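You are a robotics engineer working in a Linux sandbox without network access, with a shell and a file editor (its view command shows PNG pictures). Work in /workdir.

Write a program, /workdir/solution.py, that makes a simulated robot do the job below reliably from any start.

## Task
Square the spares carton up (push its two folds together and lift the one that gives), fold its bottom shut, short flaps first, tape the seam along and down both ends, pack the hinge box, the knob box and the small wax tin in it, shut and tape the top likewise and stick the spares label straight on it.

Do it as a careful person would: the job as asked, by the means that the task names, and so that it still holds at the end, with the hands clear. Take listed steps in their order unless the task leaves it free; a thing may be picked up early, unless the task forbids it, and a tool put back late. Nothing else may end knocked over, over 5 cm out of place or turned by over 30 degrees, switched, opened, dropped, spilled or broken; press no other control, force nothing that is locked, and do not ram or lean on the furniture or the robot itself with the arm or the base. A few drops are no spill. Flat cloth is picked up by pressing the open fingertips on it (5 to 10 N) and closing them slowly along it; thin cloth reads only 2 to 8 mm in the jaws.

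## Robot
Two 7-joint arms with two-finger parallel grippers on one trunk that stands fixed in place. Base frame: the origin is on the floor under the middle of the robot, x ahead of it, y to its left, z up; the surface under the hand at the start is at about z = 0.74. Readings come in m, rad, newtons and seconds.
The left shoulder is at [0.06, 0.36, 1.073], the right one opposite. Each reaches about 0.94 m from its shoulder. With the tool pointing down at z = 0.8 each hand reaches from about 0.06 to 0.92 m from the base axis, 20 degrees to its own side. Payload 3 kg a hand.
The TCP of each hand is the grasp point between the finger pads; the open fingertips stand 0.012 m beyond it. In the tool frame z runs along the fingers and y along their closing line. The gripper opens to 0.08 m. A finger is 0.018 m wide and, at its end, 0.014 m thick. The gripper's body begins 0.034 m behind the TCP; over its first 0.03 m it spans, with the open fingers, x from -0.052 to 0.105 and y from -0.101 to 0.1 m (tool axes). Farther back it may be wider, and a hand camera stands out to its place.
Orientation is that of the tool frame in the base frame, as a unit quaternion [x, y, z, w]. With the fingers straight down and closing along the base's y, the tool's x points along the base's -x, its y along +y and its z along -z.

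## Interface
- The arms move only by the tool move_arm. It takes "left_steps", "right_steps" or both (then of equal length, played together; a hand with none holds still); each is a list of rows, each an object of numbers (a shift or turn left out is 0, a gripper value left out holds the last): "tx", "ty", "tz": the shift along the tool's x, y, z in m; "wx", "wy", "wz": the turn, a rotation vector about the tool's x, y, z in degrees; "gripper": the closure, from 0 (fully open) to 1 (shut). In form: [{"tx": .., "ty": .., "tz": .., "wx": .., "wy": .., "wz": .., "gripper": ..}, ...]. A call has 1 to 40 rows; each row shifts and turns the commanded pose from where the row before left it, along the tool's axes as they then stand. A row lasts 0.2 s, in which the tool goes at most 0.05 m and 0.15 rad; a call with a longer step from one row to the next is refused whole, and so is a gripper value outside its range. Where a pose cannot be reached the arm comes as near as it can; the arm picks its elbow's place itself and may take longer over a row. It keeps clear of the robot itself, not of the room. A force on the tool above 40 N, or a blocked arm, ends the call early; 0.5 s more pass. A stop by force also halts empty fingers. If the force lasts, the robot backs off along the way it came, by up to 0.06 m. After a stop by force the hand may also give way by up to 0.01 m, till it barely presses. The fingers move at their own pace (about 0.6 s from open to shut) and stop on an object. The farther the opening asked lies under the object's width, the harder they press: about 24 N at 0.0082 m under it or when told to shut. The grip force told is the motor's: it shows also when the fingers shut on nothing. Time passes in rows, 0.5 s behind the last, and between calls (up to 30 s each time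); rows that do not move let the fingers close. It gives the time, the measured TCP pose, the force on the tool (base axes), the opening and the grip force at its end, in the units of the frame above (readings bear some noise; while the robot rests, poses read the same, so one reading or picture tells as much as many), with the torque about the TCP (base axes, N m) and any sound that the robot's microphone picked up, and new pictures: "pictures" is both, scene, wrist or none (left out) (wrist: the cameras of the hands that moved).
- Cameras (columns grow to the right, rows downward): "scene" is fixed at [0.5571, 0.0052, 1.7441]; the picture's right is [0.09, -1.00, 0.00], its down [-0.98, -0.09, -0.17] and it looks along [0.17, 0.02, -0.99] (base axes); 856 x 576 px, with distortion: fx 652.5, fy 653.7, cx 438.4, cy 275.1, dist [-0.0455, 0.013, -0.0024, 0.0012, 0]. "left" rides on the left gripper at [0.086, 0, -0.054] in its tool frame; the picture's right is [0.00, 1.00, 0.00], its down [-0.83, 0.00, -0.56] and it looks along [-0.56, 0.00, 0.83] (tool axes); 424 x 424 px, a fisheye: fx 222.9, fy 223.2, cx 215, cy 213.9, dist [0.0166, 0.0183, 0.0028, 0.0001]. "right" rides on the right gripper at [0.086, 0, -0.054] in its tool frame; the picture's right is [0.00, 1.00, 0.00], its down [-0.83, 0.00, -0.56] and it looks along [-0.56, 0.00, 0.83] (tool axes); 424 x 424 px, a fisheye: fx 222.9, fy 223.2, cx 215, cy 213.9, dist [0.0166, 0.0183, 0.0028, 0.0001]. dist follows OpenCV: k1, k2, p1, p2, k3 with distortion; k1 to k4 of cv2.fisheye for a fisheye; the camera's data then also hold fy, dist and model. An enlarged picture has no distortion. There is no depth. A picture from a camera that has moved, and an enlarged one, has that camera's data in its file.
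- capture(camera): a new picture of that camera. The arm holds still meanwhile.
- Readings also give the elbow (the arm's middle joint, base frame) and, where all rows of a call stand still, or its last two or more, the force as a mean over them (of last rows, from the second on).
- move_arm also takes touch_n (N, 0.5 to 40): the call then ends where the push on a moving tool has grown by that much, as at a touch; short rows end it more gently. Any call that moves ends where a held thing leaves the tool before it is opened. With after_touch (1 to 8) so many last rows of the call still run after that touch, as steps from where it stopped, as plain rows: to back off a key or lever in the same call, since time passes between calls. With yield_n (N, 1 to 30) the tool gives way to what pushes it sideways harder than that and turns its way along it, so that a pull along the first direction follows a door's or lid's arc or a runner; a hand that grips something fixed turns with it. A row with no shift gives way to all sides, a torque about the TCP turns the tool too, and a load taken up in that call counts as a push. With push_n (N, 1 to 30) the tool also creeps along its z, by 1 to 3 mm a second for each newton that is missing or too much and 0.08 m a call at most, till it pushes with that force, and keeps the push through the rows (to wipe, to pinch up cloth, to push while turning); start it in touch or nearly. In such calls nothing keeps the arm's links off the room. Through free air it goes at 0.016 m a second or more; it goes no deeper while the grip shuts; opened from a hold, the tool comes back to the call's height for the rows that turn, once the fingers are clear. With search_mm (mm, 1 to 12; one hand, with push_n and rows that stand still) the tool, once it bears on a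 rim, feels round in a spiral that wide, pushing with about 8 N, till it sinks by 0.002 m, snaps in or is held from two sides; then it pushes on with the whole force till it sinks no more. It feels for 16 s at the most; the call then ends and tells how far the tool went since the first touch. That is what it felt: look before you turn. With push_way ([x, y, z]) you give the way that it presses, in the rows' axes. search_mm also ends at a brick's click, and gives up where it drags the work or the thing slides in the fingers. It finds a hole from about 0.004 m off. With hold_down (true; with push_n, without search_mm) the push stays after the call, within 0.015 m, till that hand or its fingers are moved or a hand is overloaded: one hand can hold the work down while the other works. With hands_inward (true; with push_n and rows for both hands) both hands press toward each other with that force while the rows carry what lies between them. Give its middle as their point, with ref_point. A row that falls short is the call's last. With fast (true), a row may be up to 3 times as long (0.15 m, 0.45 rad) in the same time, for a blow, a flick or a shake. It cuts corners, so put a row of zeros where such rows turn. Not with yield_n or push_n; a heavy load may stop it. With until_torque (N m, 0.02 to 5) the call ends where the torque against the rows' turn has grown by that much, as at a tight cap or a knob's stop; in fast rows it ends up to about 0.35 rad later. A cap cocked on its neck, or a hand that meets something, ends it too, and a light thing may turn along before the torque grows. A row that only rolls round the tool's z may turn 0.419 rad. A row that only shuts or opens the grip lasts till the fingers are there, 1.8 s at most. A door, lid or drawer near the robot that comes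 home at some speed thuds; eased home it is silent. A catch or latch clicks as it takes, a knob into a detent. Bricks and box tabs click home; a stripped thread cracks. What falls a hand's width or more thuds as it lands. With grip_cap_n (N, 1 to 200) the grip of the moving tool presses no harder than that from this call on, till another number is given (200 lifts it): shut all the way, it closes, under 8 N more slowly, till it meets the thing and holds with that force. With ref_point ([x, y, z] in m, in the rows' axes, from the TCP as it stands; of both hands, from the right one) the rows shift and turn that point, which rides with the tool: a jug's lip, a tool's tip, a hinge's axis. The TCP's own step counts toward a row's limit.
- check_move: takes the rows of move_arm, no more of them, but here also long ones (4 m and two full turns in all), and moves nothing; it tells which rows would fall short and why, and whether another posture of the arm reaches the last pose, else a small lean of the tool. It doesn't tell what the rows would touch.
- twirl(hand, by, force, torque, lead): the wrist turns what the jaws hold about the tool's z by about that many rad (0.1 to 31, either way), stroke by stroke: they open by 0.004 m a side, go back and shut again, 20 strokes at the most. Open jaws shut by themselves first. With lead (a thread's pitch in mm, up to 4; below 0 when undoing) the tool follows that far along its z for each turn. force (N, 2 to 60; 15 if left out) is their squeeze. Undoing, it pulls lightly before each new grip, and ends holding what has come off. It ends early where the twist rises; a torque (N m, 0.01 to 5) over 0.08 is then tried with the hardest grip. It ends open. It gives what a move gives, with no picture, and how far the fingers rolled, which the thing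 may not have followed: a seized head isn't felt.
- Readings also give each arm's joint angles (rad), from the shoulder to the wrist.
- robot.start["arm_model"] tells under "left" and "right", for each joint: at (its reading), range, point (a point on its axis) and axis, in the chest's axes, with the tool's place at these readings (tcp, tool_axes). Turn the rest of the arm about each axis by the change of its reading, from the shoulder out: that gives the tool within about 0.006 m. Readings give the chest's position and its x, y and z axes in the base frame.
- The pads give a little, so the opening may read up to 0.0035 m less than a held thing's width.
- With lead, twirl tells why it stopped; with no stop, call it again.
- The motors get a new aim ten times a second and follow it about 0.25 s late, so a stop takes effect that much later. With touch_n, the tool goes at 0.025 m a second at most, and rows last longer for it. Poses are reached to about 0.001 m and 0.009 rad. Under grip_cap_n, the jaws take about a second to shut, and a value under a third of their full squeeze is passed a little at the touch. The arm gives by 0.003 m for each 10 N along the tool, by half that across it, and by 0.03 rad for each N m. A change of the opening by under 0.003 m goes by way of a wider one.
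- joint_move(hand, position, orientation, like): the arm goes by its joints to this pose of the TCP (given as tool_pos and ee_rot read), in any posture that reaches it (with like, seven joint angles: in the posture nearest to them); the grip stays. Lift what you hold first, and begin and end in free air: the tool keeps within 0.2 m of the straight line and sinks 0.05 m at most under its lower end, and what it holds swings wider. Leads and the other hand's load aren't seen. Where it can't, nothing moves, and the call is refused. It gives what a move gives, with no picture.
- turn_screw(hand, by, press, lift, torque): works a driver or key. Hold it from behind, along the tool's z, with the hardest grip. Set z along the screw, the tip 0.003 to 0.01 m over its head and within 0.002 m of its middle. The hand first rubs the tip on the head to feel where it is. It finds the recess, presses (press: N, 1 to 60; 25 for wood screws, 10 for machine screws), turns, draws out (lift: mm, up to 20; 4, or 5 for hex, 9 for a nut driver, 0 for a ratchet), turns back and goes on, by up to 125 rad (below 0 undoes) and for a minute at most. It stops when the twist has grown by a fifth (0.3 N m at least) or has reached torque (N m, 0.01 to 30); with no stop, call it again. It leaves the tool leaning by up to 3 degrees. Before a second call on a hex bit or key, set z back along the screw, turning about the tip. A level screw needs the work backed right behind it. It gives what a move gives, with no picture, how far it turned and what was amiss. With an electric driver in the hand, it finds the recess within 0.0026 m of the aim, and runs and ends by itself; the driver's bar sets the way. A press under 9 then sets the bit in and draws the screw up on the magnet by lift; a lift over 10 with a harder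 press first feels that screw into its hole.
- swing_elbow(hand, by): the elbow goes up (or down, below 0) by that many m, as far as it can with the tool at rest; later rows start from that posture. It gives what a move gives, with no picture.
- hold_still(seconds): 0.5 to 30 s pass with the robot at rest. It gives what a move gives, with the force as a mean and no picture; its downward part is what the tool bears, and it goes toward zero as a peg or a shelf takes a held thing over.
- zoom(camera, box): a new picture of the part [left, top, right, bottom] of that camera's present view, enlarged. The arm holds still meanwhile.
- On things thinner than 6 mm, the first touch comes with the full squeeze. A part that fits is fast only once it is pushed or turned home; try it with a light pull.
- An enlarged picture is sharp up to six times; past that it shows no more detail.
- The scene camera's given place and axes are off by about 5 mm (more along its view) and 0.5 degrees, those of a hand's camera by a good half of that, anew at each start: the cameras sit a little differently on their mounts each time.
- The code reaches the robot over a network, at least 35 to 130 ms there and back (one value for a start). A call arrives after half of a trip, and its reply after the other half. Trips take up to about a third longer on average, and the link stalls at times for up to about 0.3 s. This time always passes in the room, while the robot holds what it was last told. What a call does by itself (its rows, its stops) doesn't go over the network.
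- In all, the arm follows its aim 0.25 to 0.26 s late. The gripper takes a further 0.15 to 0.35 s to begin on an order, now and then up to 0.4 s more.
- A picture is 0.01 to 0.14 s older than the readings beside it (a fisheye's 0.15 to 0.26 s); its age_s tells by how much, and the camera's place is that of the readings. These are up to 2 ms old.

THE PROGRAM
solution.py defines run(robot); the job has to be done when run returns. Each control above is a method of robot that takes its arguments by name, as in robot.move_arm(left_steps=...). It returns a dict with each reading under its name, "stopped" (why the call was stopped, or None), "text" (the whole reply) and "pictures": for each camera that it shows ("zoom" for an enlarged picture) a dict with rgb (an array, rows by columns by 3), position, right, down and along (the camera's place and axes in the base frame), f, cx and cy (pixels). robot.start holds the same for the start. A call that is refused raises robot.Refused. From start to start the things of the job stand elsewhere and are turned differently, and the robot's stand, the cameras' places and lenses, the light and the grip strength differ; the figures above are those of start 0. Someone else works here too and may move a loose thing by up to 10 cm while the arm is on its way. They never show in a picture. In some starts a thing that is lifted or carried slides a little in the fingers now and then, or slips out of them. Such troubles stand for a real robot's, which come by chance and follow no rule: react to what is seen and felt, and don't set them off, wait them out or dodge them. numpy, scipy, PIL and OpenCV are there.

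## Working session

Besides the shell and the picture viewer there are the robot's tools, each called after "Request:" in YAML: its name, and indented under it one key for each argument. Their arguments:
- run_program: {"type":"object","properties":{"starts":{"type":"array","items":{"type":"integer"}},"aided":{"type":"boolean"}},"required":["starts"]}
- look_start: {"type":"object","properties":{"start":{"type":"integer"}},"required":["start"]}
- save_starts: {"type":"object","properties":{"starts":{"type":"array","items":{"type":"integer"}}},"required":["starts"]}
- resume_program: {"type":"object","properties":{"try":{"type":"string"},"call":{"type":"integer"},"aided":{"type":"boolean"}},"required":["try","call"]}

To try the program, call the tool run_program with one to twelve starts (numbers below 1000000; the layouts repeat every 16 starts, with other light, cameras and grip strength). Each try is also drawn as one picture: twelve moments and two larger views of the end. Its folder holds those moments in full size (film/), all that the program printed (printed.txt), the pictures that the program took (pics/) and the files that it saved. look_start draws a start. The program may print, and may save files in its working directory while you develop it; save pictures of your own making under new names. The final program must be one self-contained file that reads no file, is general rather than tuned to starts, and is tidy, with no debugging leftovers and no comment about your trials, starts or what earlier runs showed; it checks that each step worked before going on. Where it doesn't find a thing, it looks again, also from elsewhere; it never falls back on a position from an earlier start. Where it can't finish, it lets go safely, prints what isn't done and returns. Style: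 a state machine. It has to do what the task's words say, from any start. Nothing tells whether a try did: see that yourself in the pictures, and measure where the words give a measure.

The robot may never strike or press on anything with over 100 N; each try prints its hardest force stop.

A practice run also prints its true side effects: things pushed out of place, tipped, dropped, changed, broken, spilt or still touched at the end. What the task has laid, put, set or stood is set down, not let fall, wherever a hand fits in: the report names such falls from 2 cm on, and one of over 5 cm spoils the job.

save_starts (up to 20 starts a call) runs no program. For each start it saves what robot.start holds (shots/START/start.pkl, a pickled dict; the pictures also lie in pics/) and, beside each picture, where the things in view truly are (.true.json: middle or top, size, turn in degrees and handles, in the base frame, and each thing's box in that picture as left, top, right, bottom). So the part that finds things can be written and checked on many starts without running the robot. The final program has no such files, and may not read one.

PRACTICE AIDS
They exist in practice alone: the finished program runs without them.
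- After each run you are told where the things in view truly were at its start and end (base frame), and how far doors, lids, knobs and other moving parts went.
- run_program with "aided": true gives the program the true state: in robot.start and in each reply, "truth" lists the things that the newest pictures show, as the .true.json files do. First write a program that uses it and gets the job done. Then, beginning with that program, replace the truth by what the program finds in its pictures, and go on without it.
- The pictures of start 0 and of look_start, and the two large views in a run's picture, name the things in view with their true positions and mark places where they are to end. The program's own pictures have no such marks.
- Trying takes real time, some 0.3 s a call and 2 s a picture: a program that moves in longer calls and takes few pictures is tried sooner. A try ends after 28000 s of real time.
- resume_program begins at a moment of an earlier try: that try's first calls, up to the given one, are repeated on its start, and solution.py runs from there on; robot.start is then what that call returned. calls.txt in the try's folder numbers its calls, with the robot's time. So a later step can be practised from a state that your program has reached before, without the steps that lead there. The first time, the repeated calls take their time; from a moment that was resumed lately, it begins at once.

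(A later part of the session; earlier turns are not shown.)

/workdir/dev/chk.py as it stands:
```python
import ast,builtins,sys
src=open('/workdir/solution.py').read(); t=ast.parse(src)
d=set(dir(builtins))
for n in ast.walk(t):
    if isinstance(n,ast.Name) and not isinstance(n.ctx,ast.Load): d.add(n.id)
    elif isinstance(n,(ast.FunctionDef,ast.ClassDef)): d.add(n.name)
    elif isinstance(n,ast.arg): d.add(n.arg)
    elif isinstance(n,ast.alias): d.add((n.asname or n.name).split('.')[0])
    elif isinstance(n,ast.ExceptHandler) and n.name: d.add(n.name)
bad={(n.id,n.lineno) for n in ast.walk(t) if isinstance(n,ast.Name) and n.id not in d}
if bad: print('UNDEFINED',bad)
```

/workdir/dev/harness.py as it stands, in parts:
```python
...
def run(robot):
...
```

```bash
cd /workdir; sed -n 1,250p src/p2.py
```

```text
# ---------------------------------------------------------------------------------------------- sight

# Each colour has a measure of the logarithms of red, green and blue, about 1 on it and 0 around it, that tells
# it apart in any light, and weights for the plain values, which put its edges in the right place.
COLOURS = {
    "card": (lambda r, g, b: (r - b + 0.3) / 0.75, (1, 0, -1)),
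    "shaded card": (lambda r, g, b: (r - b + 0.35) / 0.6 + np.clip(5 - b, 0, 1) / 2, (1, 0, -1)),
    "green": (lambda r, g, b: (g - 0.7 * r - 0.3 * b - 0.3 * np.maximum(r - b, 0)) / 0.35, (-1.5, 1, -0.3)),
    "blue": (lambda r, g, b: (1.5 * b - r / 2 - g - 0.1) / 0.7, (-1, -0.7, 1)),
    "yellow": (lambda r, g, b: np.minimum((g - r / 2 - b / 2) / 0.35, (r - b + 0.2) / 0.8), (0.5, 0.5, -1)),
    "red": (lambda r, g, b: (r / 2 + b / 2 - g) / 0.4, (0.7, -1, 0.3)),
    "white": (lambda r, g, b: (r - np.log(70)) / 0.9 - 2 * np.maximum(np.abs(r - b) - 0.3, 0), (1, 0, 0)),
    "white on card": (lambda r, g, b: (b - np.log(90)) / 0.8, (0, 0, 1)),
}


class View:
    """One picture of a hand's camera. `mount` corrects the camera's stated place (a shift and a turn)."""

    def __init__(self, hand, picture, mount, width):
        self.hand, self.mount, self.picture = hand, mount, picture
        self.position = np.array(picture["position"])
        self.axes = np.column_stack([unit(picture[axis]) for axis in ("right", "down", "along")])
        self.centre = np.array([picture["cx"], picture["cy"]]) - 0.5
        self.rgb = np.asarray(picture["rgb"], np.float32)
        self.gap = picture["f"] * np.arctan(width / 0.22) - 10
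        self.maps = {}

    def colour(self, name):
        if name not in self.maps:
            measure, weights = COLOURS[name]
            likeness = np.clip(measure(*np.log(np.moveaxis(self.rgb, 2, 0) + 6)), -0.2, 1.3)
            self.maps[name] = np.dstack([likeness, self.rgb @ weights]).astype(np.float32)
        return self.maps[name]

    def pixels(self, points, mount=None):
        mount = self.mount if mount is None else mount
        rays = (points - self.position) @ self.axes
        x, y, z = np.moveaxis(rays + mount[:3] + np.cross(mount[3:], rays), -1, 0)
        radius = np.hypot(x, y) + 1e-12
        angle = np.arctan2(radius, z)
        scale = angle * np.polyval([*self.picture["dist"][::-1], 1], angle ** 2) / radius
        return self.centre + np.stack([self.picture["f"] * scale * x, self.picture["fy"] * scale * y], -1)

    def shows(self, pixels):
        """Which pixels lie in the picture and clear of the camera's own hand."""
        right, low = np.moveaxis(pixels - self.centre, -1, 0)
        framed = (np.abs(right) < 203) & (low > -208) & (np.hypot(right, low) < 235)
        return framed & ((low < 48) | ((low < 115) & (np.abs(right) < self.gap)))

    def read(self, colour, pixels):
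        """A colour's likeness and its plain weighted value at a grid of pixels."""
        grid = pixels.astype(np.float32)
        values = cv2.remap(self.colour(colour), grid, None, cv2.INTER_LINEAR, borderMode=cv2.BORDER_REPLICATE)
        return np.moveaxis(values, 2, 0)

    def tint(self, points, weights):
        """The logarithms of red, green and blue at a grid of points, summed with these weights."""
        return np.log(cv2.remap(self.rgb, self.pixels(points).astype(np.float32), None, cv2.INTER_LINEAR) + 6) @ weights

    def outline(self, solids):
        """Spots along the outline of some convex solids: two corners each and the share of the way between."""
        corners = np.concatenate(solids)
        rays = (corners - self.position) @ axes(corners.mean(0) - self.position, self.axes[:, 0])
        flat = (self.picture["f"] * rays[:, :2] / np.maximum(rays[:, 2:], 0.02)).astype(np.float32)
        ends = np.cumsum([0] + [len(solid) for solid in solids])
        hulls = [low + cv2.convexHull(flat[low:high], returnPoints=False).ravel() for low, high in zip(ends, ends[1:])]
        first = np.concatenate(hulls)
        second = np.concatenate([np.roll(hull, -1) for hull in hulls])
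        sides = flat[second] - flat[first]
        lengths = np.linalg.norm(sides, axis=1) + 1e-6
        outward = np.column_stack([sides[:, 1], -sides[:, 0]]) / lengths[:, None]
        marks = np.cumsum([0, *lengths])
        along = np.interp(np.arange(1, marks[-1] - 0.1, 3), marks, range(len(marks)))
        side, share = along.astype(int), along % 1
        beside = flat[first[side]] + share[:, None] * sides[side] + 2.5 * outward[side]
        beyond = beside @ outward.T - np.sum(flat[first] * outward, 1)
        free = np.maximum.reduceat(beyond, np.cumsum([0] + [len(hull) for hull in hulls[:-1]]), 1).min(1) > 0
        return first[side[free]], second[side[free]], share[free, None]

    def match(self, colour, solids, reach):
        """Looks for the colour's edge within `reach` pixels of each spot of the solids' outline."""
        first, second, share = self.outline(solids)
        corners = np.concatenate(solids)
        spots = corners[first] + share * (corners[second] - corners[first])
        pixels = self.pixels(spots)
        ahead = self.pixels(spots + 0.01 * (corners[second] - corners[first])) - pixels
        normals = np.column_stack([ahead[:, 1], -ahead[:, 0]]) / (np.linalg.norm(ahead, axis=1)[:, None] + 1e-9)
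        offsets = np.arange(-reach - 1, reach + 2)
        lines = self.read(colour, pixels[:, None] + np.arange(-reach - 4, reach + 5)[:, None] * normals[:, None])
        means = (lines[..., :-2] + lines[..., 1:-1] + lines[..., 2:]) / 3
        inside, (drop, steps) = means[0, :, :-4], means[..., :-4] - means[..., 4:]
        merit = (inside > 0.4) * np.clip(drop, 0, 0.5) * np.sqrt(np.maximum(steps, 0))
        peaks = (steps[:, 1:-1] >= steps[:, :-2]) & (steps[:, 1:-1] > steps[:, 2:])
        merit = merit[:, 1:-1] * peaks * np.exp(-0.5 * (offsets[1:-1] / reach) ** 2)
        row, top = np.arange(len(merit)), 1 + np.argmax(merit, 1)
        before, peak, after = (steps[row, top + k] for k in (-1, 0, 1))
        offset = offsets[top] + np.clip((after - before) / (2 * np.maximum(2 * peak - before - after, 1e-3)), -1, 1)
        edges = pixels + offset[:, None] * normals
        shown = self.shows(pixels)
        found = shown & self.shows(edges) & (merit.max(1) > 0) & (drop[row, top] > 0.15) & (peak > 12)
        return Match(first[found], second[found], share[found], edges[found], normals[found], shown.sum(), len(shown))


@dataclass
class Match:
    """Edges found in a picture for spots on an outline, and how many spots were in sight, of how many."""
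    first: np.ndarray
    second: np.ndarray
    share: np.ndarray
    edges: np.ndarray
    normals: np.ndarray
    shown: int
    spots: int

    def misses(self, view, corners, mount):
        spots = corners[self.first] + self.share * (corners[self.second] - corners[self.first])
        return np.sum((view.pixels(spots, mount) - self.edges) * self.normals, 1)


def fit(views, colour, model, guess, spread, reaches=(10, 6, 4, 3), aligning=False):
    """Adjusts the numbers of a model (numbers -> convex solids) till its outline lies on the colour's edges.

    `spread` says how far each number may be from the guess. When aligning, six more numbers for each hand
    follow the model's own: its camera's mount. Returns the numbers and the share of the outline that fits.
    """
    guess, spread = np.array(guess, float), np.array(spread, float)
    own = len(guess) - 12 * aligning

    def misses(numbers):
        corners = np.concatenate(model(numbers[:own]))
        mounts = dict(zip(SIDE, numbers[own:].reshape(-1, 6)))
        return np.concatenate([match.misses(view, corners, mounts.get(view.hand))
                               for view, match in zip(views, matches)])

    numbers = guess.copy()
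    for reach in reaches:
        matches = [view.match(colour, model(numbers[:own]), reach) for view in views]
        miss = misses(numbers)
        slopes = np.column_stack([(misses(numbers + nudge) - miss) * 100 for nudge in np.diag(spread / 100)])
        change = np.zeros(len(guess))
        for scale in reach * np.array([1, 0.5, 0.3, 0.2]):
            weights = 0.3 / (1 + ((miss + slopes @ change) / scale) ** 2) ** 2
            change = -np.linalg.solve(slopes.T * weights @ slopes + np.eye(len(guess)),
                                      slopes.T * weights @ miss + (numbers - guess) / spread)
        numbers += change * spread
    fullest = max(matches, key=lambda match: match.shown)
    shown = max(sum(match.shown for match in matches), 0.8 * fullest.spots, 1)
    return numbers, np.sum(np.abs(misses(numbers)) < 1.5) / shown


def best(fits):
    return max(fits, key=lambda result: result[1])


def block(xs, ys, zs):
    return np.array(list(product(xs, ys, zs)), float)


def drum(x, y, radius, zs):
    return np.array([[x + radius * cos(angle), y + radius * sin(angle), z] for angle in range(0, 360, 15) for z in zs])


@dataclass(frozen=True, eq=False)
class Thing:
    """Something that lies level, known by the solids in it that have one colour (`in_shade`: if its sides are dark)."""
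    name: str
    colour: str
    solids: tuple
    yaws: range
    size: tuple = ()
    in_shade: tuple = ()

    def model(self, place, shaded=False):
        frame = standing(*place)
        return [carry(frame, solid) for solid in (self.in_shade if shaded else self.solids)]

    def gap(self, place, points):
        """How far points lie from the thing's footprint, seen from above."""
        local = (np.asarray(points)[..., :2] - place[:2]) @ rot(Z, place[2])[:2, :2]
        return np.linalg.norm(np.maximum(np.abs(local) - np.array(self.size[:2]) / 2, 0), axis=-1)

    def rim(self, place, length=0.0, width=0.0):
        """Points round the footprint, made longer and wider by so much."""
        spots = block((-0.5, 0, 0.5), (-0.5, 0, 0.5), [0]) * np.add(self.size, (length, width, 0))
        return carry(standing(*place), spots)

    def fit(self, views, place):
        """The place near this one that best fits the views, and how well it fits."""
        models = [partial(self.model, shaded=shaded) for shaded in {False, bool(self.in_shade)}]
        return best(fit(views, self.colour, model, place, [0.02, 0.02, 10, 0.0001], (8, 5, 3, 3)) for model in models)

    def search(self, views):
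        """The best place (x, y, yaw, z) anywhere on the table, and how well it fits."""
        return best(self.fit(views, place) for view in views for place in self.candidates(view))

    def candidates(self, view):
        """The places where a stencil of the thing best fits the view, spread out as a map of the table."""
        corners = np.concatenate(self.solids)
        radius = np.linalg.norm(corners[:, :2], axis=1).max()
        cell = max(0.003, radius / 35)
        xs, ys = np.meshgrid(np.arange(0.36, 1.15, cell), np.arange(-0.8, 0.8, cell))
        pixels = view.pixels(np.stack([xs, ys, np.full_like(xs, TABLE + corners[:, 2].max())], -1))
        chart = np.where(view.shows(pixels), view.read(self.colour, pixels)[0], np.float32(0.3))
        half = int(radius / cell) + 4
        responses = []
        for yaw in self.yaws:
            stencil = np.zeros((2 * half + 1,) * 2, np.float32)
            for solid in self.solids:
                cells = np.rint((solid @ rot(Z, yaw).T)[:, :2] / cell + half).astype(np.int32)
                cv2.fillConvexPoly(stencil, cv2.convexHull(cells), 1)
            border = cv2.dilate(stencil, np.ones((5, 5))) - stencil
            responses.append(cv2.filter2D(chart, -1, stencil / stencil.sum() - border / border.sum()))
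        response, turned = np.where(xs > 0.5, np.max(responses, 0), -1), np.argmax(responses, 0)
        for _ in range(2):
            top = np.unravel_index(np.argmax(response), response.shape)
            yield np.array([xs[top], ys[top], self.yaws[turned[top]], TABLE])
            response[np.hypot(xs - xs[top], ys - ys[top]) < radius] = -1


def printed_box(name, colour, length, width, height):
    """A small box, known by the coloured patch on its lid."""
    patch = block((-0.4 * length, 0.4 * length), (-0.35 * width, 0.35 * width), [height])
    return Thing(name, colour, (patch,), range(0, 180, 15), (length, width, height))


HINGES = printed_box("hinge box", "green", 0.1, 0.048, 0.03)
KNOBS = printed_box("knob box", "blue", 0.085, 0.052, 0.036)
TIN = Thing("small wax tin", "yellow", (drum(0, 0, 0.027, (0.002, 0.034)),), range(1), (0.056, 0.056, 0.034),
            in_shade=(drum(0, 0, 0.027, [0.033]),))
ITEMS = (HINGES, KNOBS, TIN)
GUN = Thing("tape gun", "red", (block((-0.1535, -0.03), (-0.026, -0.006), (0.018, 0.04)),
                                drum(0.037, 0.009, 0.037, [0.052])), range(0, 360, 10))
FEEDER_HEIGHT = 0.075
LABEL = Thing("spares label", "white", (block((-0.038, 0.038), (-0.057, 0.057), [FEEDER_HEIGHT]),), range(-170, 0, 10))
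FLAT = Thing("flat carton", "card", (block((-0.1285, 0.1285), (0.03, 0.191), (0.004, 0.009)),
                                     block((-0.1315, 0.1315), (-0.191, 0.03), (0.008, 0.0125))),
             range(-60, 61, 6), (0.262, 0.38, 0.0125))

# The opened carton: inside half sizes, board and flaps. Its frame has x along the seam and the front wall at -y.
HALF_LENGTH, HALF_WIDTH, BOARD, FLAP = 0.11, 0.08, 0.0035, 0.08


@dataclass(frozen=True)
class Carton:
    """The opened carton: `lying` on its front wall, standing `inverted` on its top flaps, or `upright`.

    `shear` is the angle at its corners. The flaps that are uppermost (when lying, those toward the robot)
    are at 0 in line with their walls and at 90 when shut; `ends` are the short ones at -x and +x.
    """
```

```bash
cd /workdir; grep -l "tape gun is not to be seen" runs/*/printed.txt; echo; grep -H "left the tool" runs/0[3-6]*/printed.txt | grep -v "while letting" | grep -i "gun\|tape" | cut -c1-110; cat dev/b.py; ls runs/063_start325 runs/063_start325/film; cat dev/mt.py
```

```text
runs/030_start9/printed.txt
runs/036_start219/printed.txt
runs/058_start299/printed.txt
runs/062_start273/printed.txt
runs/063_start325/printed.txt

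runs/036_start213/printed.txt:tape_seam: the arm stopped in row 7 (right hand): the held thing left the tool; 
runs/042_start230/printed.txt:fetch_gun: the arm stopped in row 3 (right hand): the held thing left the tool; 
runs/045_start252/printed.txt:fetch_gun: the arm stopped in row 11 (right hand): the held thing left the tool;
runs/045_start255/printed.txt:fetch_gun: the arm stopped in row 7 (right hand): the held thing left the tool; 
runs/051_start284/printed.txt:fetch_gun: the arm stopped in row 7 (right hand): the held thing left the tool; 
runs/058_start285/printed.txt:fetch_gun: the arm stopped in row 10 (right hand): the held thing left the tool;
runs/058_start299/printed.txt:fetch_gun: the arm stopped in row 40 (right hand): the held thing left the tool;
runs/059_start300/printed.txt:fetch_gun: the arm stopped in row 7 (right hand): the held thing left the tool; 
runs/059_start309/printed.txt:fetch_gun: the arm stopped in row 7 (right hand): the held thing left the tool; 
runs/061_start315/printed.txt:fetch_gun: the arm stopped in row 8 (right hand): the held thing left the tool; 
runs/061_start318/printed.txt:check_tape: the arm stopped in row 1 (right hand): the held thing left the tool;
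runs/062_start273/printed.txt:fetch_gun: the arm stopped in row 7 (right hand): the held thing left the tool; 
runs/062_start273/printed.txt:fetch_gun: the arm stopped in row 40 (right hand): the held thing left the tool;
runs/063_start325/printed.txt:fetch_gun: the arm stopped in row 40 (right hand): the held thing left the tool;
# b.py [final | RUN:CALL[:state] ...] [stop=STATE,..] [peek=STATE,..] [extra=file] : build solution.py
import sys,glob,subprocess,ast,re
a=[x for x in sys.argv[1:] if '=' not in x]; o=dict(x.split('=') for x in sys.argv[1:] if '=' in x)
s=''.join(open(f'/workdir/src/p{i}.py').read()+('\n' if i<3 else '') for i in (1,2,3))
if a[:1]!=['final']:
    h=open('/workdir/dev/harness.py').read(); R=[]
    for spec in a:
        run,call,*st=spec.split(':')
        rows=[ast.literal_eval(l) for l in open(f'/workdir/runs/{run}/states.txt')]
        r=list([r for r in rows if r[0]==int(call)][-1])
        if st: r[1]=st[0]
        t=float(re.search(rf'after call {call} t(\d+)',open(f'/workdir/runs/{run}/log.txt').read())[1])
        R.append((t,tuple(r))); print('resume',run,r[:2],t)
    h=h.replace('_RESUMES = []','_RESUMES = '+repr(R))
    for k in ('stop','peek','quit'):
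        if k in o: h=h.replace(f'_{k.upper()} = ()',f'_{k.upper()} = {o[k].split(",")!r}')
    if 'extra' in o: h+=open('/workdir/dev/'+o['extra']).read()
    s+=h
open('/workdir/solution.py','w').write(s); subprocess.run(['python3','/workdir/dev/chk.py'])
runs/063_start325:
calls.txt
film
film.png
pics
printed.txt
solution.py

runs/063_start325/film:
00_0s.png
01_25s.png
02_46s.png
03_70s.png
04_89s.png
05_117s.png
06_141s.png
07_181s.png
08_219s.png
09_279s.png
10_334s.png
11_403s.png
import sys,glob,os
from PIL import Image,ImageDraw
# mt.py cols width globs...
cols,w=int(sys.argv[1]),int(sys.argv[2]); fs=[f for g in sys.argv[3:] for f in sorted(glob.glob('/workdir/'+g)) if not os.path.basename(f).startswith('000') or '000' in g]
ims=[Image.open(f).convert('RGB') for f in fs]
ims=[i.resize((w,int(i.height*w/i.width)),Image.LANCZOS) for i in ims]
rows=[ims[i:i+cols] for i in range(0,len(ims),cols)]
W=Image.new('RGB',(w*min(cols,len(ims)),sum(max(i.height for i in r) for r in rows))); y=k=0
for r in rows:
    for j,i in enumerate(r):
        ImageDraw.Draw(i).text((3,3),fs[k].split('/')[3][-8:]+' '+os.path.basename(fs[k])[:-4],fill=(255,255,0)); k+=1; W.paste(i,(j*w,y))
    y+=max(i.height for i in r)
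W.save('/workdir/pics/m.png'); print(len(fs),W.size)
```

```bash
cd /workdir; sed -n '/^def pose/,$p' src/p1.py
```

```text
def pose(position, rotation=np.eye(3)):
    matrix = np.eye(4)
    matrix[:3, :3], matrix[:3, 3] = rotation, position
    return matrix


def standing(x, y, yaw, z=TABLE):
    """The frame of a thing that stands level."""
    return pose([x, y, z], rot(Z, yaw))


def axes(z, x):
    """The rotation with this z axis whose x axis lies as near as it can to the one given."""
    y = unit(np.cross(z, x))
    return np.column_stack([np.cross(y, unit(z)), y, unit(z)])


def down(yaw):
    """Fingers straight down; at yaw 0 the hand's camera is on the robot's side."""
    return rot(Z, yaw) @ axes(-Z, -X)


def carry(frame, points):
    """Points given in a frame, in the axes that the frame is given in."""
    return np.asarray(points, float) @ frame[:3, :3].T + frame[:3, 3]


def shifted(frame, by):
    return pose(frame[:3, 3] + by, frame[:3, :3])


def raised(frame, by):
    return shifted(frame, by * Z)


def backed(frame, by):
    """A hand pose drawn back along the fingers."""
    return shifted(frame, -by * frame[:3, 2])


def touching(point, rotation, across=0.0, along=0.0):
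    """The hand pose that puts a spot on the fingers' ends (its tool x and y) at a point."""
    return pose(np.asarray(point) - rotation @ [across, along, FINGERTIP], rotation)


def between(start, end):
    """Shift and rotation vector (rad) from one pose to another, in the first one's axes."""
    step = np.linalg.inv(start) @ end
    return step[:3, 3], Rotation.from_matrix(step[:3, :3]).as_rotvec()


def blend(start, end, share):
    shift, turn = between(start, end)
    return start @ pose(share * shift, Rotation.from_rotvec(share * turn).as_matrix())


# ----------------------------------------------------------------------------------------------- arms

class Arms:
    """Moves the hands through poses given in the base frame and keeps the newest readings."""

    def __init__(self, robot):
        self.robot = robot
        self.reply = robot.start
        self.aim = {hand: self.at(hand) for hand in SIDE}
        self.load = {hand: 0.0 for hand in SIDE}
        self.sounds = ""

    def at(self, hand):
        return pose(self.reply[f"{hand}_tool_pos"], Rotation.from_quat(self.reply[f"{hand}_ee_rot"]).as_matrix())

    def force(self, hand):
        """What pushes on the hand, apart from the weight of its load."""
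        return np.array(self.reply[f"{hand}_ft_force"]) + self.load[hand] * Z

    def width(self, hand):
        return self.reply[f"{hand}_grip_width"]

    def shoulder(self, hand):
        return np.array(self.reply["chest position"]) + [0.06, 0.36 * SIDE[hand], 0]

    def wrist(self, hand, target):
        """Where the wrist is for a hand pose, from the shoulder."""
        return backed(target, 0.21)[:3, 3] - self.shoulder(hand)

    def twist(self, hand, target):
        """How far the last joint is turned for a pose with the fingers roughly down, outward being positive."""
        return wrap(SIDE[hand] * (heading(-target[:3, 0]) - heading(self.wrist(hand, target))) + 45) - 45

    def slack(self, hand, target):
        """By how much the arm is longer than a pose needs."""
        wrist = self.wrist(hand, target)
        axial = wrist @ target[:3, 2]
        radial = np.linalg.norm(wrist - axial * target[:3, 2])
        return 0.705 - np.hypot(axial, radial - 0.088)

    def reaches(self, hand, target, spare=0.0):
        """Whether the arm is long enough for a pose and its last joint turns far enough."""
        return self.slack(hand, target) > spare and -200 < self.twist(hand, target) < 105

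    def drawn_in(self, hand, target):
        """A pose, brought nearer to the shoulder if the arm is too short for it."""
        return shifted(target, 1.5 * min(self.slack(hand, target) - 0.01, 0) * unit(self.wrist(hand, target) * (X + Y)))

    def wound(self, hand, way):
        """A way from the hand's aim, with half-way poses where the short way round would pass the wrist's stop."""
        poses = []
        for start, end in zip([self.aim[hand], *way], way):
            first, last = (heading(self.wrist(hand, at)) + SIDE[hand] * self.twist(hand, at) for at in (start, end))
            if abs(last - first) > 150 and max(start[2, 2], end[2, 2]) < -0.45:
                poses.append(pose(blend(start, end, 0.4)[:3, 3], down((first + last) / 2)))
            poses.append(end)
        return poses

    def move(self, left=None, right=None, step=0.04, turn=0.13, width=None, **options):
        """Takes one hand or both through poses, by at most `step` m and `turn` rad a row.

        Returns whether a touch (option touch_n) ended the move. Any other stop is a setback.
        """
        ways = {hand: way for hand, way in (("left", left), ("right", right)) if way is not None}
        widths = width if isinstance(width, dict) else {hand: width for hand in ways}
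        for hand, way in ways.items():
            if np.linalg.norm(self.force(hand)) < 1.6:
                self.aim[hand] = self.at(hand)
            ways[hand] = self.wound(hand, [way] if isinstance(way, np.ndarray) else list(way))
        rows = self.rows(ways, step, turn)
        for first in range(0, len(rows), 40):
            steps = {f"{hand}_steps": [] for hand in ways}
            for row, hand in product(rows[first:first + 40], ways):
                shift, spin = between(self.aim[hand], row[hand])
                values = map(float, [*shift, *np.degrees(spin)])
                steps[f"{hand}_steps"].append(dict(zip(("tx", "ty", "tz", "wx", "wy", "wz"), values)))
                self.aim[hand] = row[hand]
            for hand in ways:
                if widths.get(hand) is not None:
                    steps[f"{hand}_steps"][0]["gripper"] = self.closure(widths[hand])
            if self.play(steps, options):
                return True
            self.check_arrival(ways)
        return False

    def rows(self, ways, step, turn):
        """Cuts the hands' ways into rows that keep in time with each other and begin and end gently."""
        legs = max(map(len, ways.values()))
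        ways = {hand: [self.aim[hand]] + way + way[-1:] * (legs - len(way)) for hand, way in ways.items()}
        lengths = [max(np.linalg.norm(part) / most + 1e-6 for way in ways.values()
                       for part, most in zip(between(way[leg], way[leg + 1]), (step, turn))) for leg in range(legs)]
        total = sum(lengths)
        pace = [0.6] + [1.0] * int(np.ceil(max(total - 1.3, 0))) + [0.5, 0.2] if total > 0.3 else [1.0]
        progress = np.interp(np.cumsum(pace) / sum(pace) * total, np.cumsum([0] + lengths), range(legs + 1))
        return [{hand: blend(way[leg], way[leg + 1], reached - leg) for hand, way in ways.items()}
                for reached in progress for leg in [min(int(reached), legs - 1)]]

    def play(self, steps, options):
        """Sends rows to the robot and notes what it heard. Returns whether a wanted touch ended them."""
        self.reply = self.robot.move_arm(**steps, **options)
        self.sounds += str(self.reply.get("heard") or "")
        stopped = self.reply["stopped"]
        if stopped:
            self.aim = {hand: self.at(hand) for hand in SIDE}
            if "touch_n" not in options or "as much as" not in stopped:
                raise Setback(f"the arm {stopped}")
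        return bool(stopped)

    def check_arrival(self, hands):
        """Takes a small miss into the hand's aim; a large one is a setback."""
        for hand in hands:
            shift, turn = map(np.linalg.norm, between(self.at(hand), self.aim[hand]))
            shift -= 0.0008 * np.linalg.norm(self.force(hand))
            if shift > 0.006 or turn > 0.07:
                self.aim[hand] = self.at(hand)
            if shift > 0.025 or turn > 0.25:
                raise Setback(f"the {hand} hand fell short of its aim")

    @staticmethod
    def closure(width):
        return float(np.clip(1 - width / OPEN, 0, 1))

    def grip(self, hand, width, newtons=200):
        """Sends the fingers to an opening, with so much squeeze at most, and returns the one that they reach."""
        self.play({f"{hand}_steps": [{"gripper": self.closure(width)}]}, {"grip_cap_n": newtons})
        return self.width(hand)

    def rest(self, *hands, **options):
        """Holds still for a steady reading."""
        self.play({f"{hand}_steps": [{}, {}] for hand in hands}, options)

    def lift_elbow(self, hand, inward=0.0):
        """Over many moves the elbow creeps out toward the side wall; in free air, this brings it back on top.

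        Before moves that swing it far out, the upper arm is to be rolled `inward` (rad) besides.
        """
        for _ in range(4):
            joints = list(self.reply[f"{hand}_joint angles"])
            if abs(joints[2] + inward) < 0.15:
                return
            joints[0], joints[2] = joints[0] + (joints[2] + inward) * np.cos(joints[1]), -inward
            self.reply = self.robot.joint_move(hand=hand, position=list(self.reply[f"{hand}_tool_pos"]),
                                               orientation=list(self.reply[f"{hand}_ee_rot"]), like=joints)
            self.aim[hand] = self.at(hand)

    def feel(self, hand, target, newtons):
        """Moves toward a pose till the hand touches something, which has to be felt twice in one place to count."""
        touched = None
        for _ in range(6):
            if not self.move(**{hand: target}, touch_n=newtons):
                return False
            before, touched = touched, self.at(hand)[:3, 3]
            if before is not None and np.linalg.norm(touched - before) < 0.004:
                break
        return True

    def push(self, hand, direction, newtons, seconds=1.5, **options):
        """Creeps along a direction till the hand bears on something with this force."""
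        way = [float(part) for part in self.aim[hand][:3, :3].T @ direction]
        self.play({f"{hand}_steps": [{}] * round(seconds / 0.2)}, dict(options, push_n=newtons, push_way=way))
        self.aim[hand] = shifted(self.at(hand), GIVE * newtons * direction)


def gaze(target, yaw, tilt, distance):
    """The hand pose whose camera has `target` in the middle of what the fingers leave free."""
    rotation = rot(Z, yaw) @ rot(Y, -tilt) @ down(0)
    return pose(np.asarray(target) - rotation @ (CAMERA + distance * np.array([-sin(14), 0, cos(14)])), rotation)
```

```bash
cd /workdir; for r in 058_start299 062_start273 063_start325; do ls runs/$r/pics | grep png | tail -8 | tr '\n' ' '; echo; done; python3 - <<'E'
import glob,subprocess
a=[]
for r in ('058_start299','062_start273','063_start325'):
    a.append(sorted(glob.glob(f'runs/{r}/film/*.png'))[-1]); p=sorted(glob.glob(f'runs/{r}/pics/*.png')); a+=p[-2:]
subprocess.run(['python3','dev/mt.py','3','500',*a])
E
cat dev/harness.py | head -90
```

```text
373_left.png 373_right.png 377_left.png 377_right.png 379_left.png 379_right.png 381_left.png 381_right.png 
226_left.png 226_right.png 231_left.png 231_right.png 233_left.png 233_right.png 235_left.png 235_right.png 


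# ---- development harness
import pickle as _pk, base64 as _b64
_RESUMES = []
_STOP = ()
_PEEK = ()
_QUIT = ()
_log = open("log.txt", "w", buffering=1)
np.set_printoptions(precision=3, suppress=True, linewidth=200)
_THINGS = {t.name: t for t in (*ITEMS, GUN, LABEL, FLAT)}


def _brief(ts):
    T = {t["name"].replace("spares carton ", ""): t for t in ts}
    o = ""
    if "inside" in T: o += f"in{np.array(T['inside']['top'])} y{T['inside']['yaw']:.0f}"
    for k, t in T.items():
        if "now" in t and (abs(t["now"]) > 3.5 or "wall" in k) and k not in ("back wall", "right wall"): o += f" {''.join(w[0] for w in k.split())}{t['now']:.0f}"
    for k in _WATCH:
        if k in T: o += f" {k[-4:]}{np.array(T[k]['centre'])} y{T[k]['yaw']:.0f} t{T[k]['tilt']}"
    return o


_WATCH = []


class _Proxy:
    state = None

    def __init__(s, robot):
        s.r, s.start, s.Refused, s.n, s.last, s.truth, s.joints = robot, robot.start, robot.Refused, 0, robot.start, [], []

    def __getattr__(s, name):
        def call(**kw):
            import sys
            f, chain = sys._getframe(1), []
            while f and f.f_code.co_name != "step":
                if f.f_code.co_name not in ("play", "move", "both"): chain.append(f"{f.f_code.co_name}:{f.f_lineno}")
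                f = f.f_back
            s.n += 1
            peek = name == 'move_arm' and s.state in _PEEK and 'pictures' not in kw
            if peek: kw['pictures'] = 'scene'
            r = s.last = getattr(s.r, name)(**kw)
            o = f"  {s.n} t{r['time']:.0f} {'<'.join(chain[:3])}"
            for h in SIDE:
                if h + "_steps" in kw:
                    o += f" {h[0].upper()}{np.array(r[h + '_tool_pos'])} f{np.round(r[h + '_ft_force'], 1)} w{r[h + '_grip_width'] * 1000:.1f}"
            for h in SIDE:
                if len(kw.get(h + "_steps", [])) == 1 and r[h + "_grip_force"] > 5: o += f" g{r[h + '_grip_force']:.0f}"
            if name == "joint_move": o += f" JM {np.round(kw['like'], 1)} -> {np.round(r[kw['hand'] + '_joint angles'], 1)}"
            if r.get("heard"): o += " HEARD " + str(r["heard"])[:60]
            if r["stopped"]: o += " TOUCH" + r["stopped"][14:18] if "as much" in r["stopped"] else " STOP " + r["stopped"][11:100]
            for k in r:
                if k not in s.start and k not in ("heard", "stopped", "text", "pictures", "truth") and not any(w in k for w in ("mean", "allow", "stops so", "stopped in")): o += f" [{k[:90]}: {str(r[k])[:40]}]"
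            s.joints.append((s.n, r["time"], {k: r[k] for k in r if "joint angles" in k or "elbow" in k or "tool_pos" in k or "ee_rot" in k or "moment" in k}))
            _pk.dump(s.joints, open("joints.pkl", "wb"))
            if kw.get("pictures") and r.get("truth"):
                s.truth.append((s.n, r["truth"])); _pk.dump(s.truth, open("truth.pkl", "wb"))
            print(o, file=_log)
            if peek: print('    T ' + _brief(r.get('truth') or []), file=_log)
            return r
        return call


def _enc(v):
    if isinstance(v, Thing): return ("T", v.name)
    if isinstance(v, Carton): return ("C", v.posture, [float(x) for x in v.numbers()])
    if isinstance(v, dict): return ("D", [(_enc(k), _enc(x)) for k, x in v.items()])
    if isinstance(v, np.ndarray): return ("A", v.tolist())
    if isinstance(v, (list, tuple)): return ("L" if isinstance(v, list) else "U", [_enc(x) for x in v])
    return ("V", float(v) if isinstance(v, np.floating) else v)


def _dec(v):
    k = v[0]
    if k == "T": return _THINGS[v[1]]
    if k == "C": return Carton(v[1], 0, 0, 0).adjusted(v[2])
    if k == "D": return {_dec(a): _dec(b) for a, b in v[1]}
    if k == "A": return np.array(v[1])
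    if k in "LU": return (list if k == "L" else tuple)(_dec(x) for x in v[1])
    return v[1]


_fit = fit
def fit(views, colour, model, guess, *a, **k):
    n, sc = _fit(views, colour, model, guess, *a, **k)
    if sc > 0.45: print(f"    fit {colour} {n[:8]} score {sc:.2f} from {np.array(guess[:3])}", file=_log)
    return n, sc

Traceback (most recent call last):
  File "<stdin>", line 4, in <module>
IndexError: list index out of range
```

View /workdir/pics/m.png

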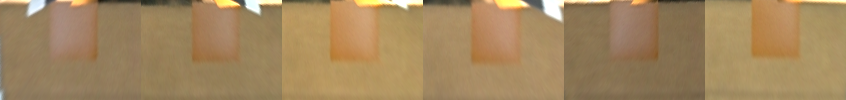

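```bash
cd /workdir; ls runs/058_start299; df -h . | tail -1; python3 dev/mt.py 4 424 'runs/062_start273/film/11*' 'runs/062_start273/pics/377_right.png' 'runs/062_start273/pics/381_*.png'  'runs/063_start325/film/11*' 'runs/063_start325/pics/231_right.png' 'runs/063_start325/pics/235_*.png' runs/058_start299/film.png; sed -n '90,$p' dev/harness.py; grep -n "left the tool" -B3 -A8 runs/062_start273/log.txt | tail -14 | cut -c1-170; grep -n "" runs/063_start325/calls.txt | sed -n '128,150p' | cut -c1-150
```

```text
calls.txt
film.png
joints.pkl
log.txt
printed.txt
solution.py
states.txt
truth.pkl
/dev/vda        252G  2.6G   79G   4% /
9 (1696, 1179)


class _Dev(Job):
    begun = False

    def step(s, state):
        p = s.arms.robot
        name = state.__name__
        if (name in _STOP and s.begun) or getattr(p, "quit_now", None) is True: return None
        s.begun = name != 'survey' or s.begun
        p.state = name
        print(f"STATE {name} after call {p.n} t{p.last['time']:.0f} {s.carton.posture if s.carton else ''}", file=_log)
        d = {k: v for k, v in s.__dict__.items() if k not in ("arms", "begun", "visits", "setbacks") and not callable(v)}
        with open("states.txt", "a") as f: print(repr((p.n, name, _enc(d), _enc(s.arms.aim), _enc(s.arms.load))), file=f)
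        def logged():
            try:
                return state()
            except Exception as e:
                print(f"SETBACK {name}: {e!r}", file=_log)
                if any(name.startswith(q) for q in _QUIT): p.quit_now = True
                raise
        logged.__name__ = name
        return Job.step(s, logged)

    def look_inside(s):
        seen = Job.look_inside(s)
        T = {t["name"]: t for t in s.arms.reply.get("truth") or []}
        print("    INSIDE", {k.name[-9:]: round(v * 1000) for k, v in seen.items()}, "truth",
              {k[-9:]: (np.round(carry(np.linalg.inv(s.carton.frame), t["centre"]) * 1000).astype(int).tolist(), t["tilt"]) for k, t in T.items() if k in ("hinge box", "knob box", "small wax tin") and s.carton.is_under(t["centre"])}, file=_log)
        return seen


def run(robot):
    p = _Proxy(robot)
    job = _Dev(p)
    if _RESUMES:
        def far(e):
            aim = _dec(e[1][3])
            return sum(np.linalg.norm(aim[h][:3, 3] - robot.start[h + "_tool_pos"]) for h in SIDE) + 0.001 * abs(e[0] - robot.start["time"])
        p.n, name, d, aim, load = min(_RESUMES, key=far)[1]
        job.__dict__.update(_dec(d)); job.arms.aim, job.arms.load = _dec(aim), _dec(load)
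        first = getattr(job, name)
        def survey():
            del job.survey
            return first
        job.survey = survey
    job.run()
--
365-  272 t627 pick_up:924<fetch_gun:1402<logged:1768 R[ 0.677 -0.57   0.769] f[ 0.   0.  -0.8] w44.1 [left_still pressing with: 17]
366-  273 t629 grip:239<pick_up:926<fetch_gun:1402 R[ 0.677 -0.57   0.769] f[ 0.7 -0.7  0. ] w22.0 g21 [left_still pressing with: 17]
367-  274 t631 pick_up:931<fetch_gun:1402<logged:1768 R[ 0.678 -0.57   0.829] f[-0.8 -0.1 -3.9] w22.0 [left_still pressing with: 17]
368:  275 t640 fetch_gun:1404<logged:1768 R[ 0.741 -0.132  1.143] f[-0.6 -0.3  0.1] w0.0 HEARD thud STOP row 40 (right hand): the held thing left the tool; the commanded 
369:SETBACK fetch_gun: Setback('the arm stopped in row 40 (right hand): the held thing left the tool; the commanded pose is now the measured one')
370-  276 t641 let_go:791 R[ 0.741 -0.133  1.143] f[ 0.2 -0.1 -0.7] w0.0 g15 [left_still pressing with: 17]
371-  277 t643 let_go:791 L[ 0.609 -0.049  1.061] f[-0.4 -0.4 -0.3] w31.3
372-STATE take_stock after call 277 t643 inverted
373-  278 t647 views:814<table_views:822<find:839 L[0.61  0.258 1.129] f[ 0.  -0.3 -0.6] w31.3 R[ 0.61  -0.261  1.127] f[ 0.5 -0.1 -0.7] w0.0
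374-  279 t648 rest:244<views:815<table_views:822 L[0.61  0.258 1.129] f[0.8 0.3 0. ] w31.3 R[ 0.61  -0.261  1.127] f[-0.6 -0.4  0. ] w0.0
375-  280 t651 views:814<table_views:822<find:839 L[0.682 0.373 1.127] f[-0.4  0.9  0.2] w31.3 R[ 0.68  -0.373  1.127] f[-0.2 -0.2  0.8] w0.0
376-  281 t652 rest:244<views:815<table_views:822 L[0.681 0.373 1.127] f[-0.1  1.2  0.8] w31.3 R[ 0.68  -0.373  1.127] f[ 0.5  0.4 -0.6] w0.0
377-  282 t654 views:814<table_views:822<find:839 L[0.666 0.13  1.127] f[ 0.3 -0.2 -0.3] w31.3 R[ 0.668 -0.131  1.127] f[ 0.5 -0.4  0. ] w0.0
128:128 284.2 s move_arm
129:129 286.0 s move_arm
130:130 287.4 s move_arm
131:131 289.1 s move_arm
132:132 290.6 s move_arm
133:133 292.1 s move_arm
134:134 294.2 s move_arm
135:135 297.6 s move_arm
136:136 298.6 s move_arm
137:137 300.4 s move_arm
138:138 303.1 s move_arm
139:139 305.6 s move_arm
140:140 307.6 s move_arm
141:141 317.3 s move_arm
142:142 318.1 s move_arm
143:143 320.5 s move_arm
144:144 324.7 s move_arm
145:145 325.7 s move_arm
146:146 328.5 s move_arm
147:147 329.5 s move_arm
148:148 332.0 s move_arm
149:149 333.0 s move_arm
150:150 334.3 s move_arm
```

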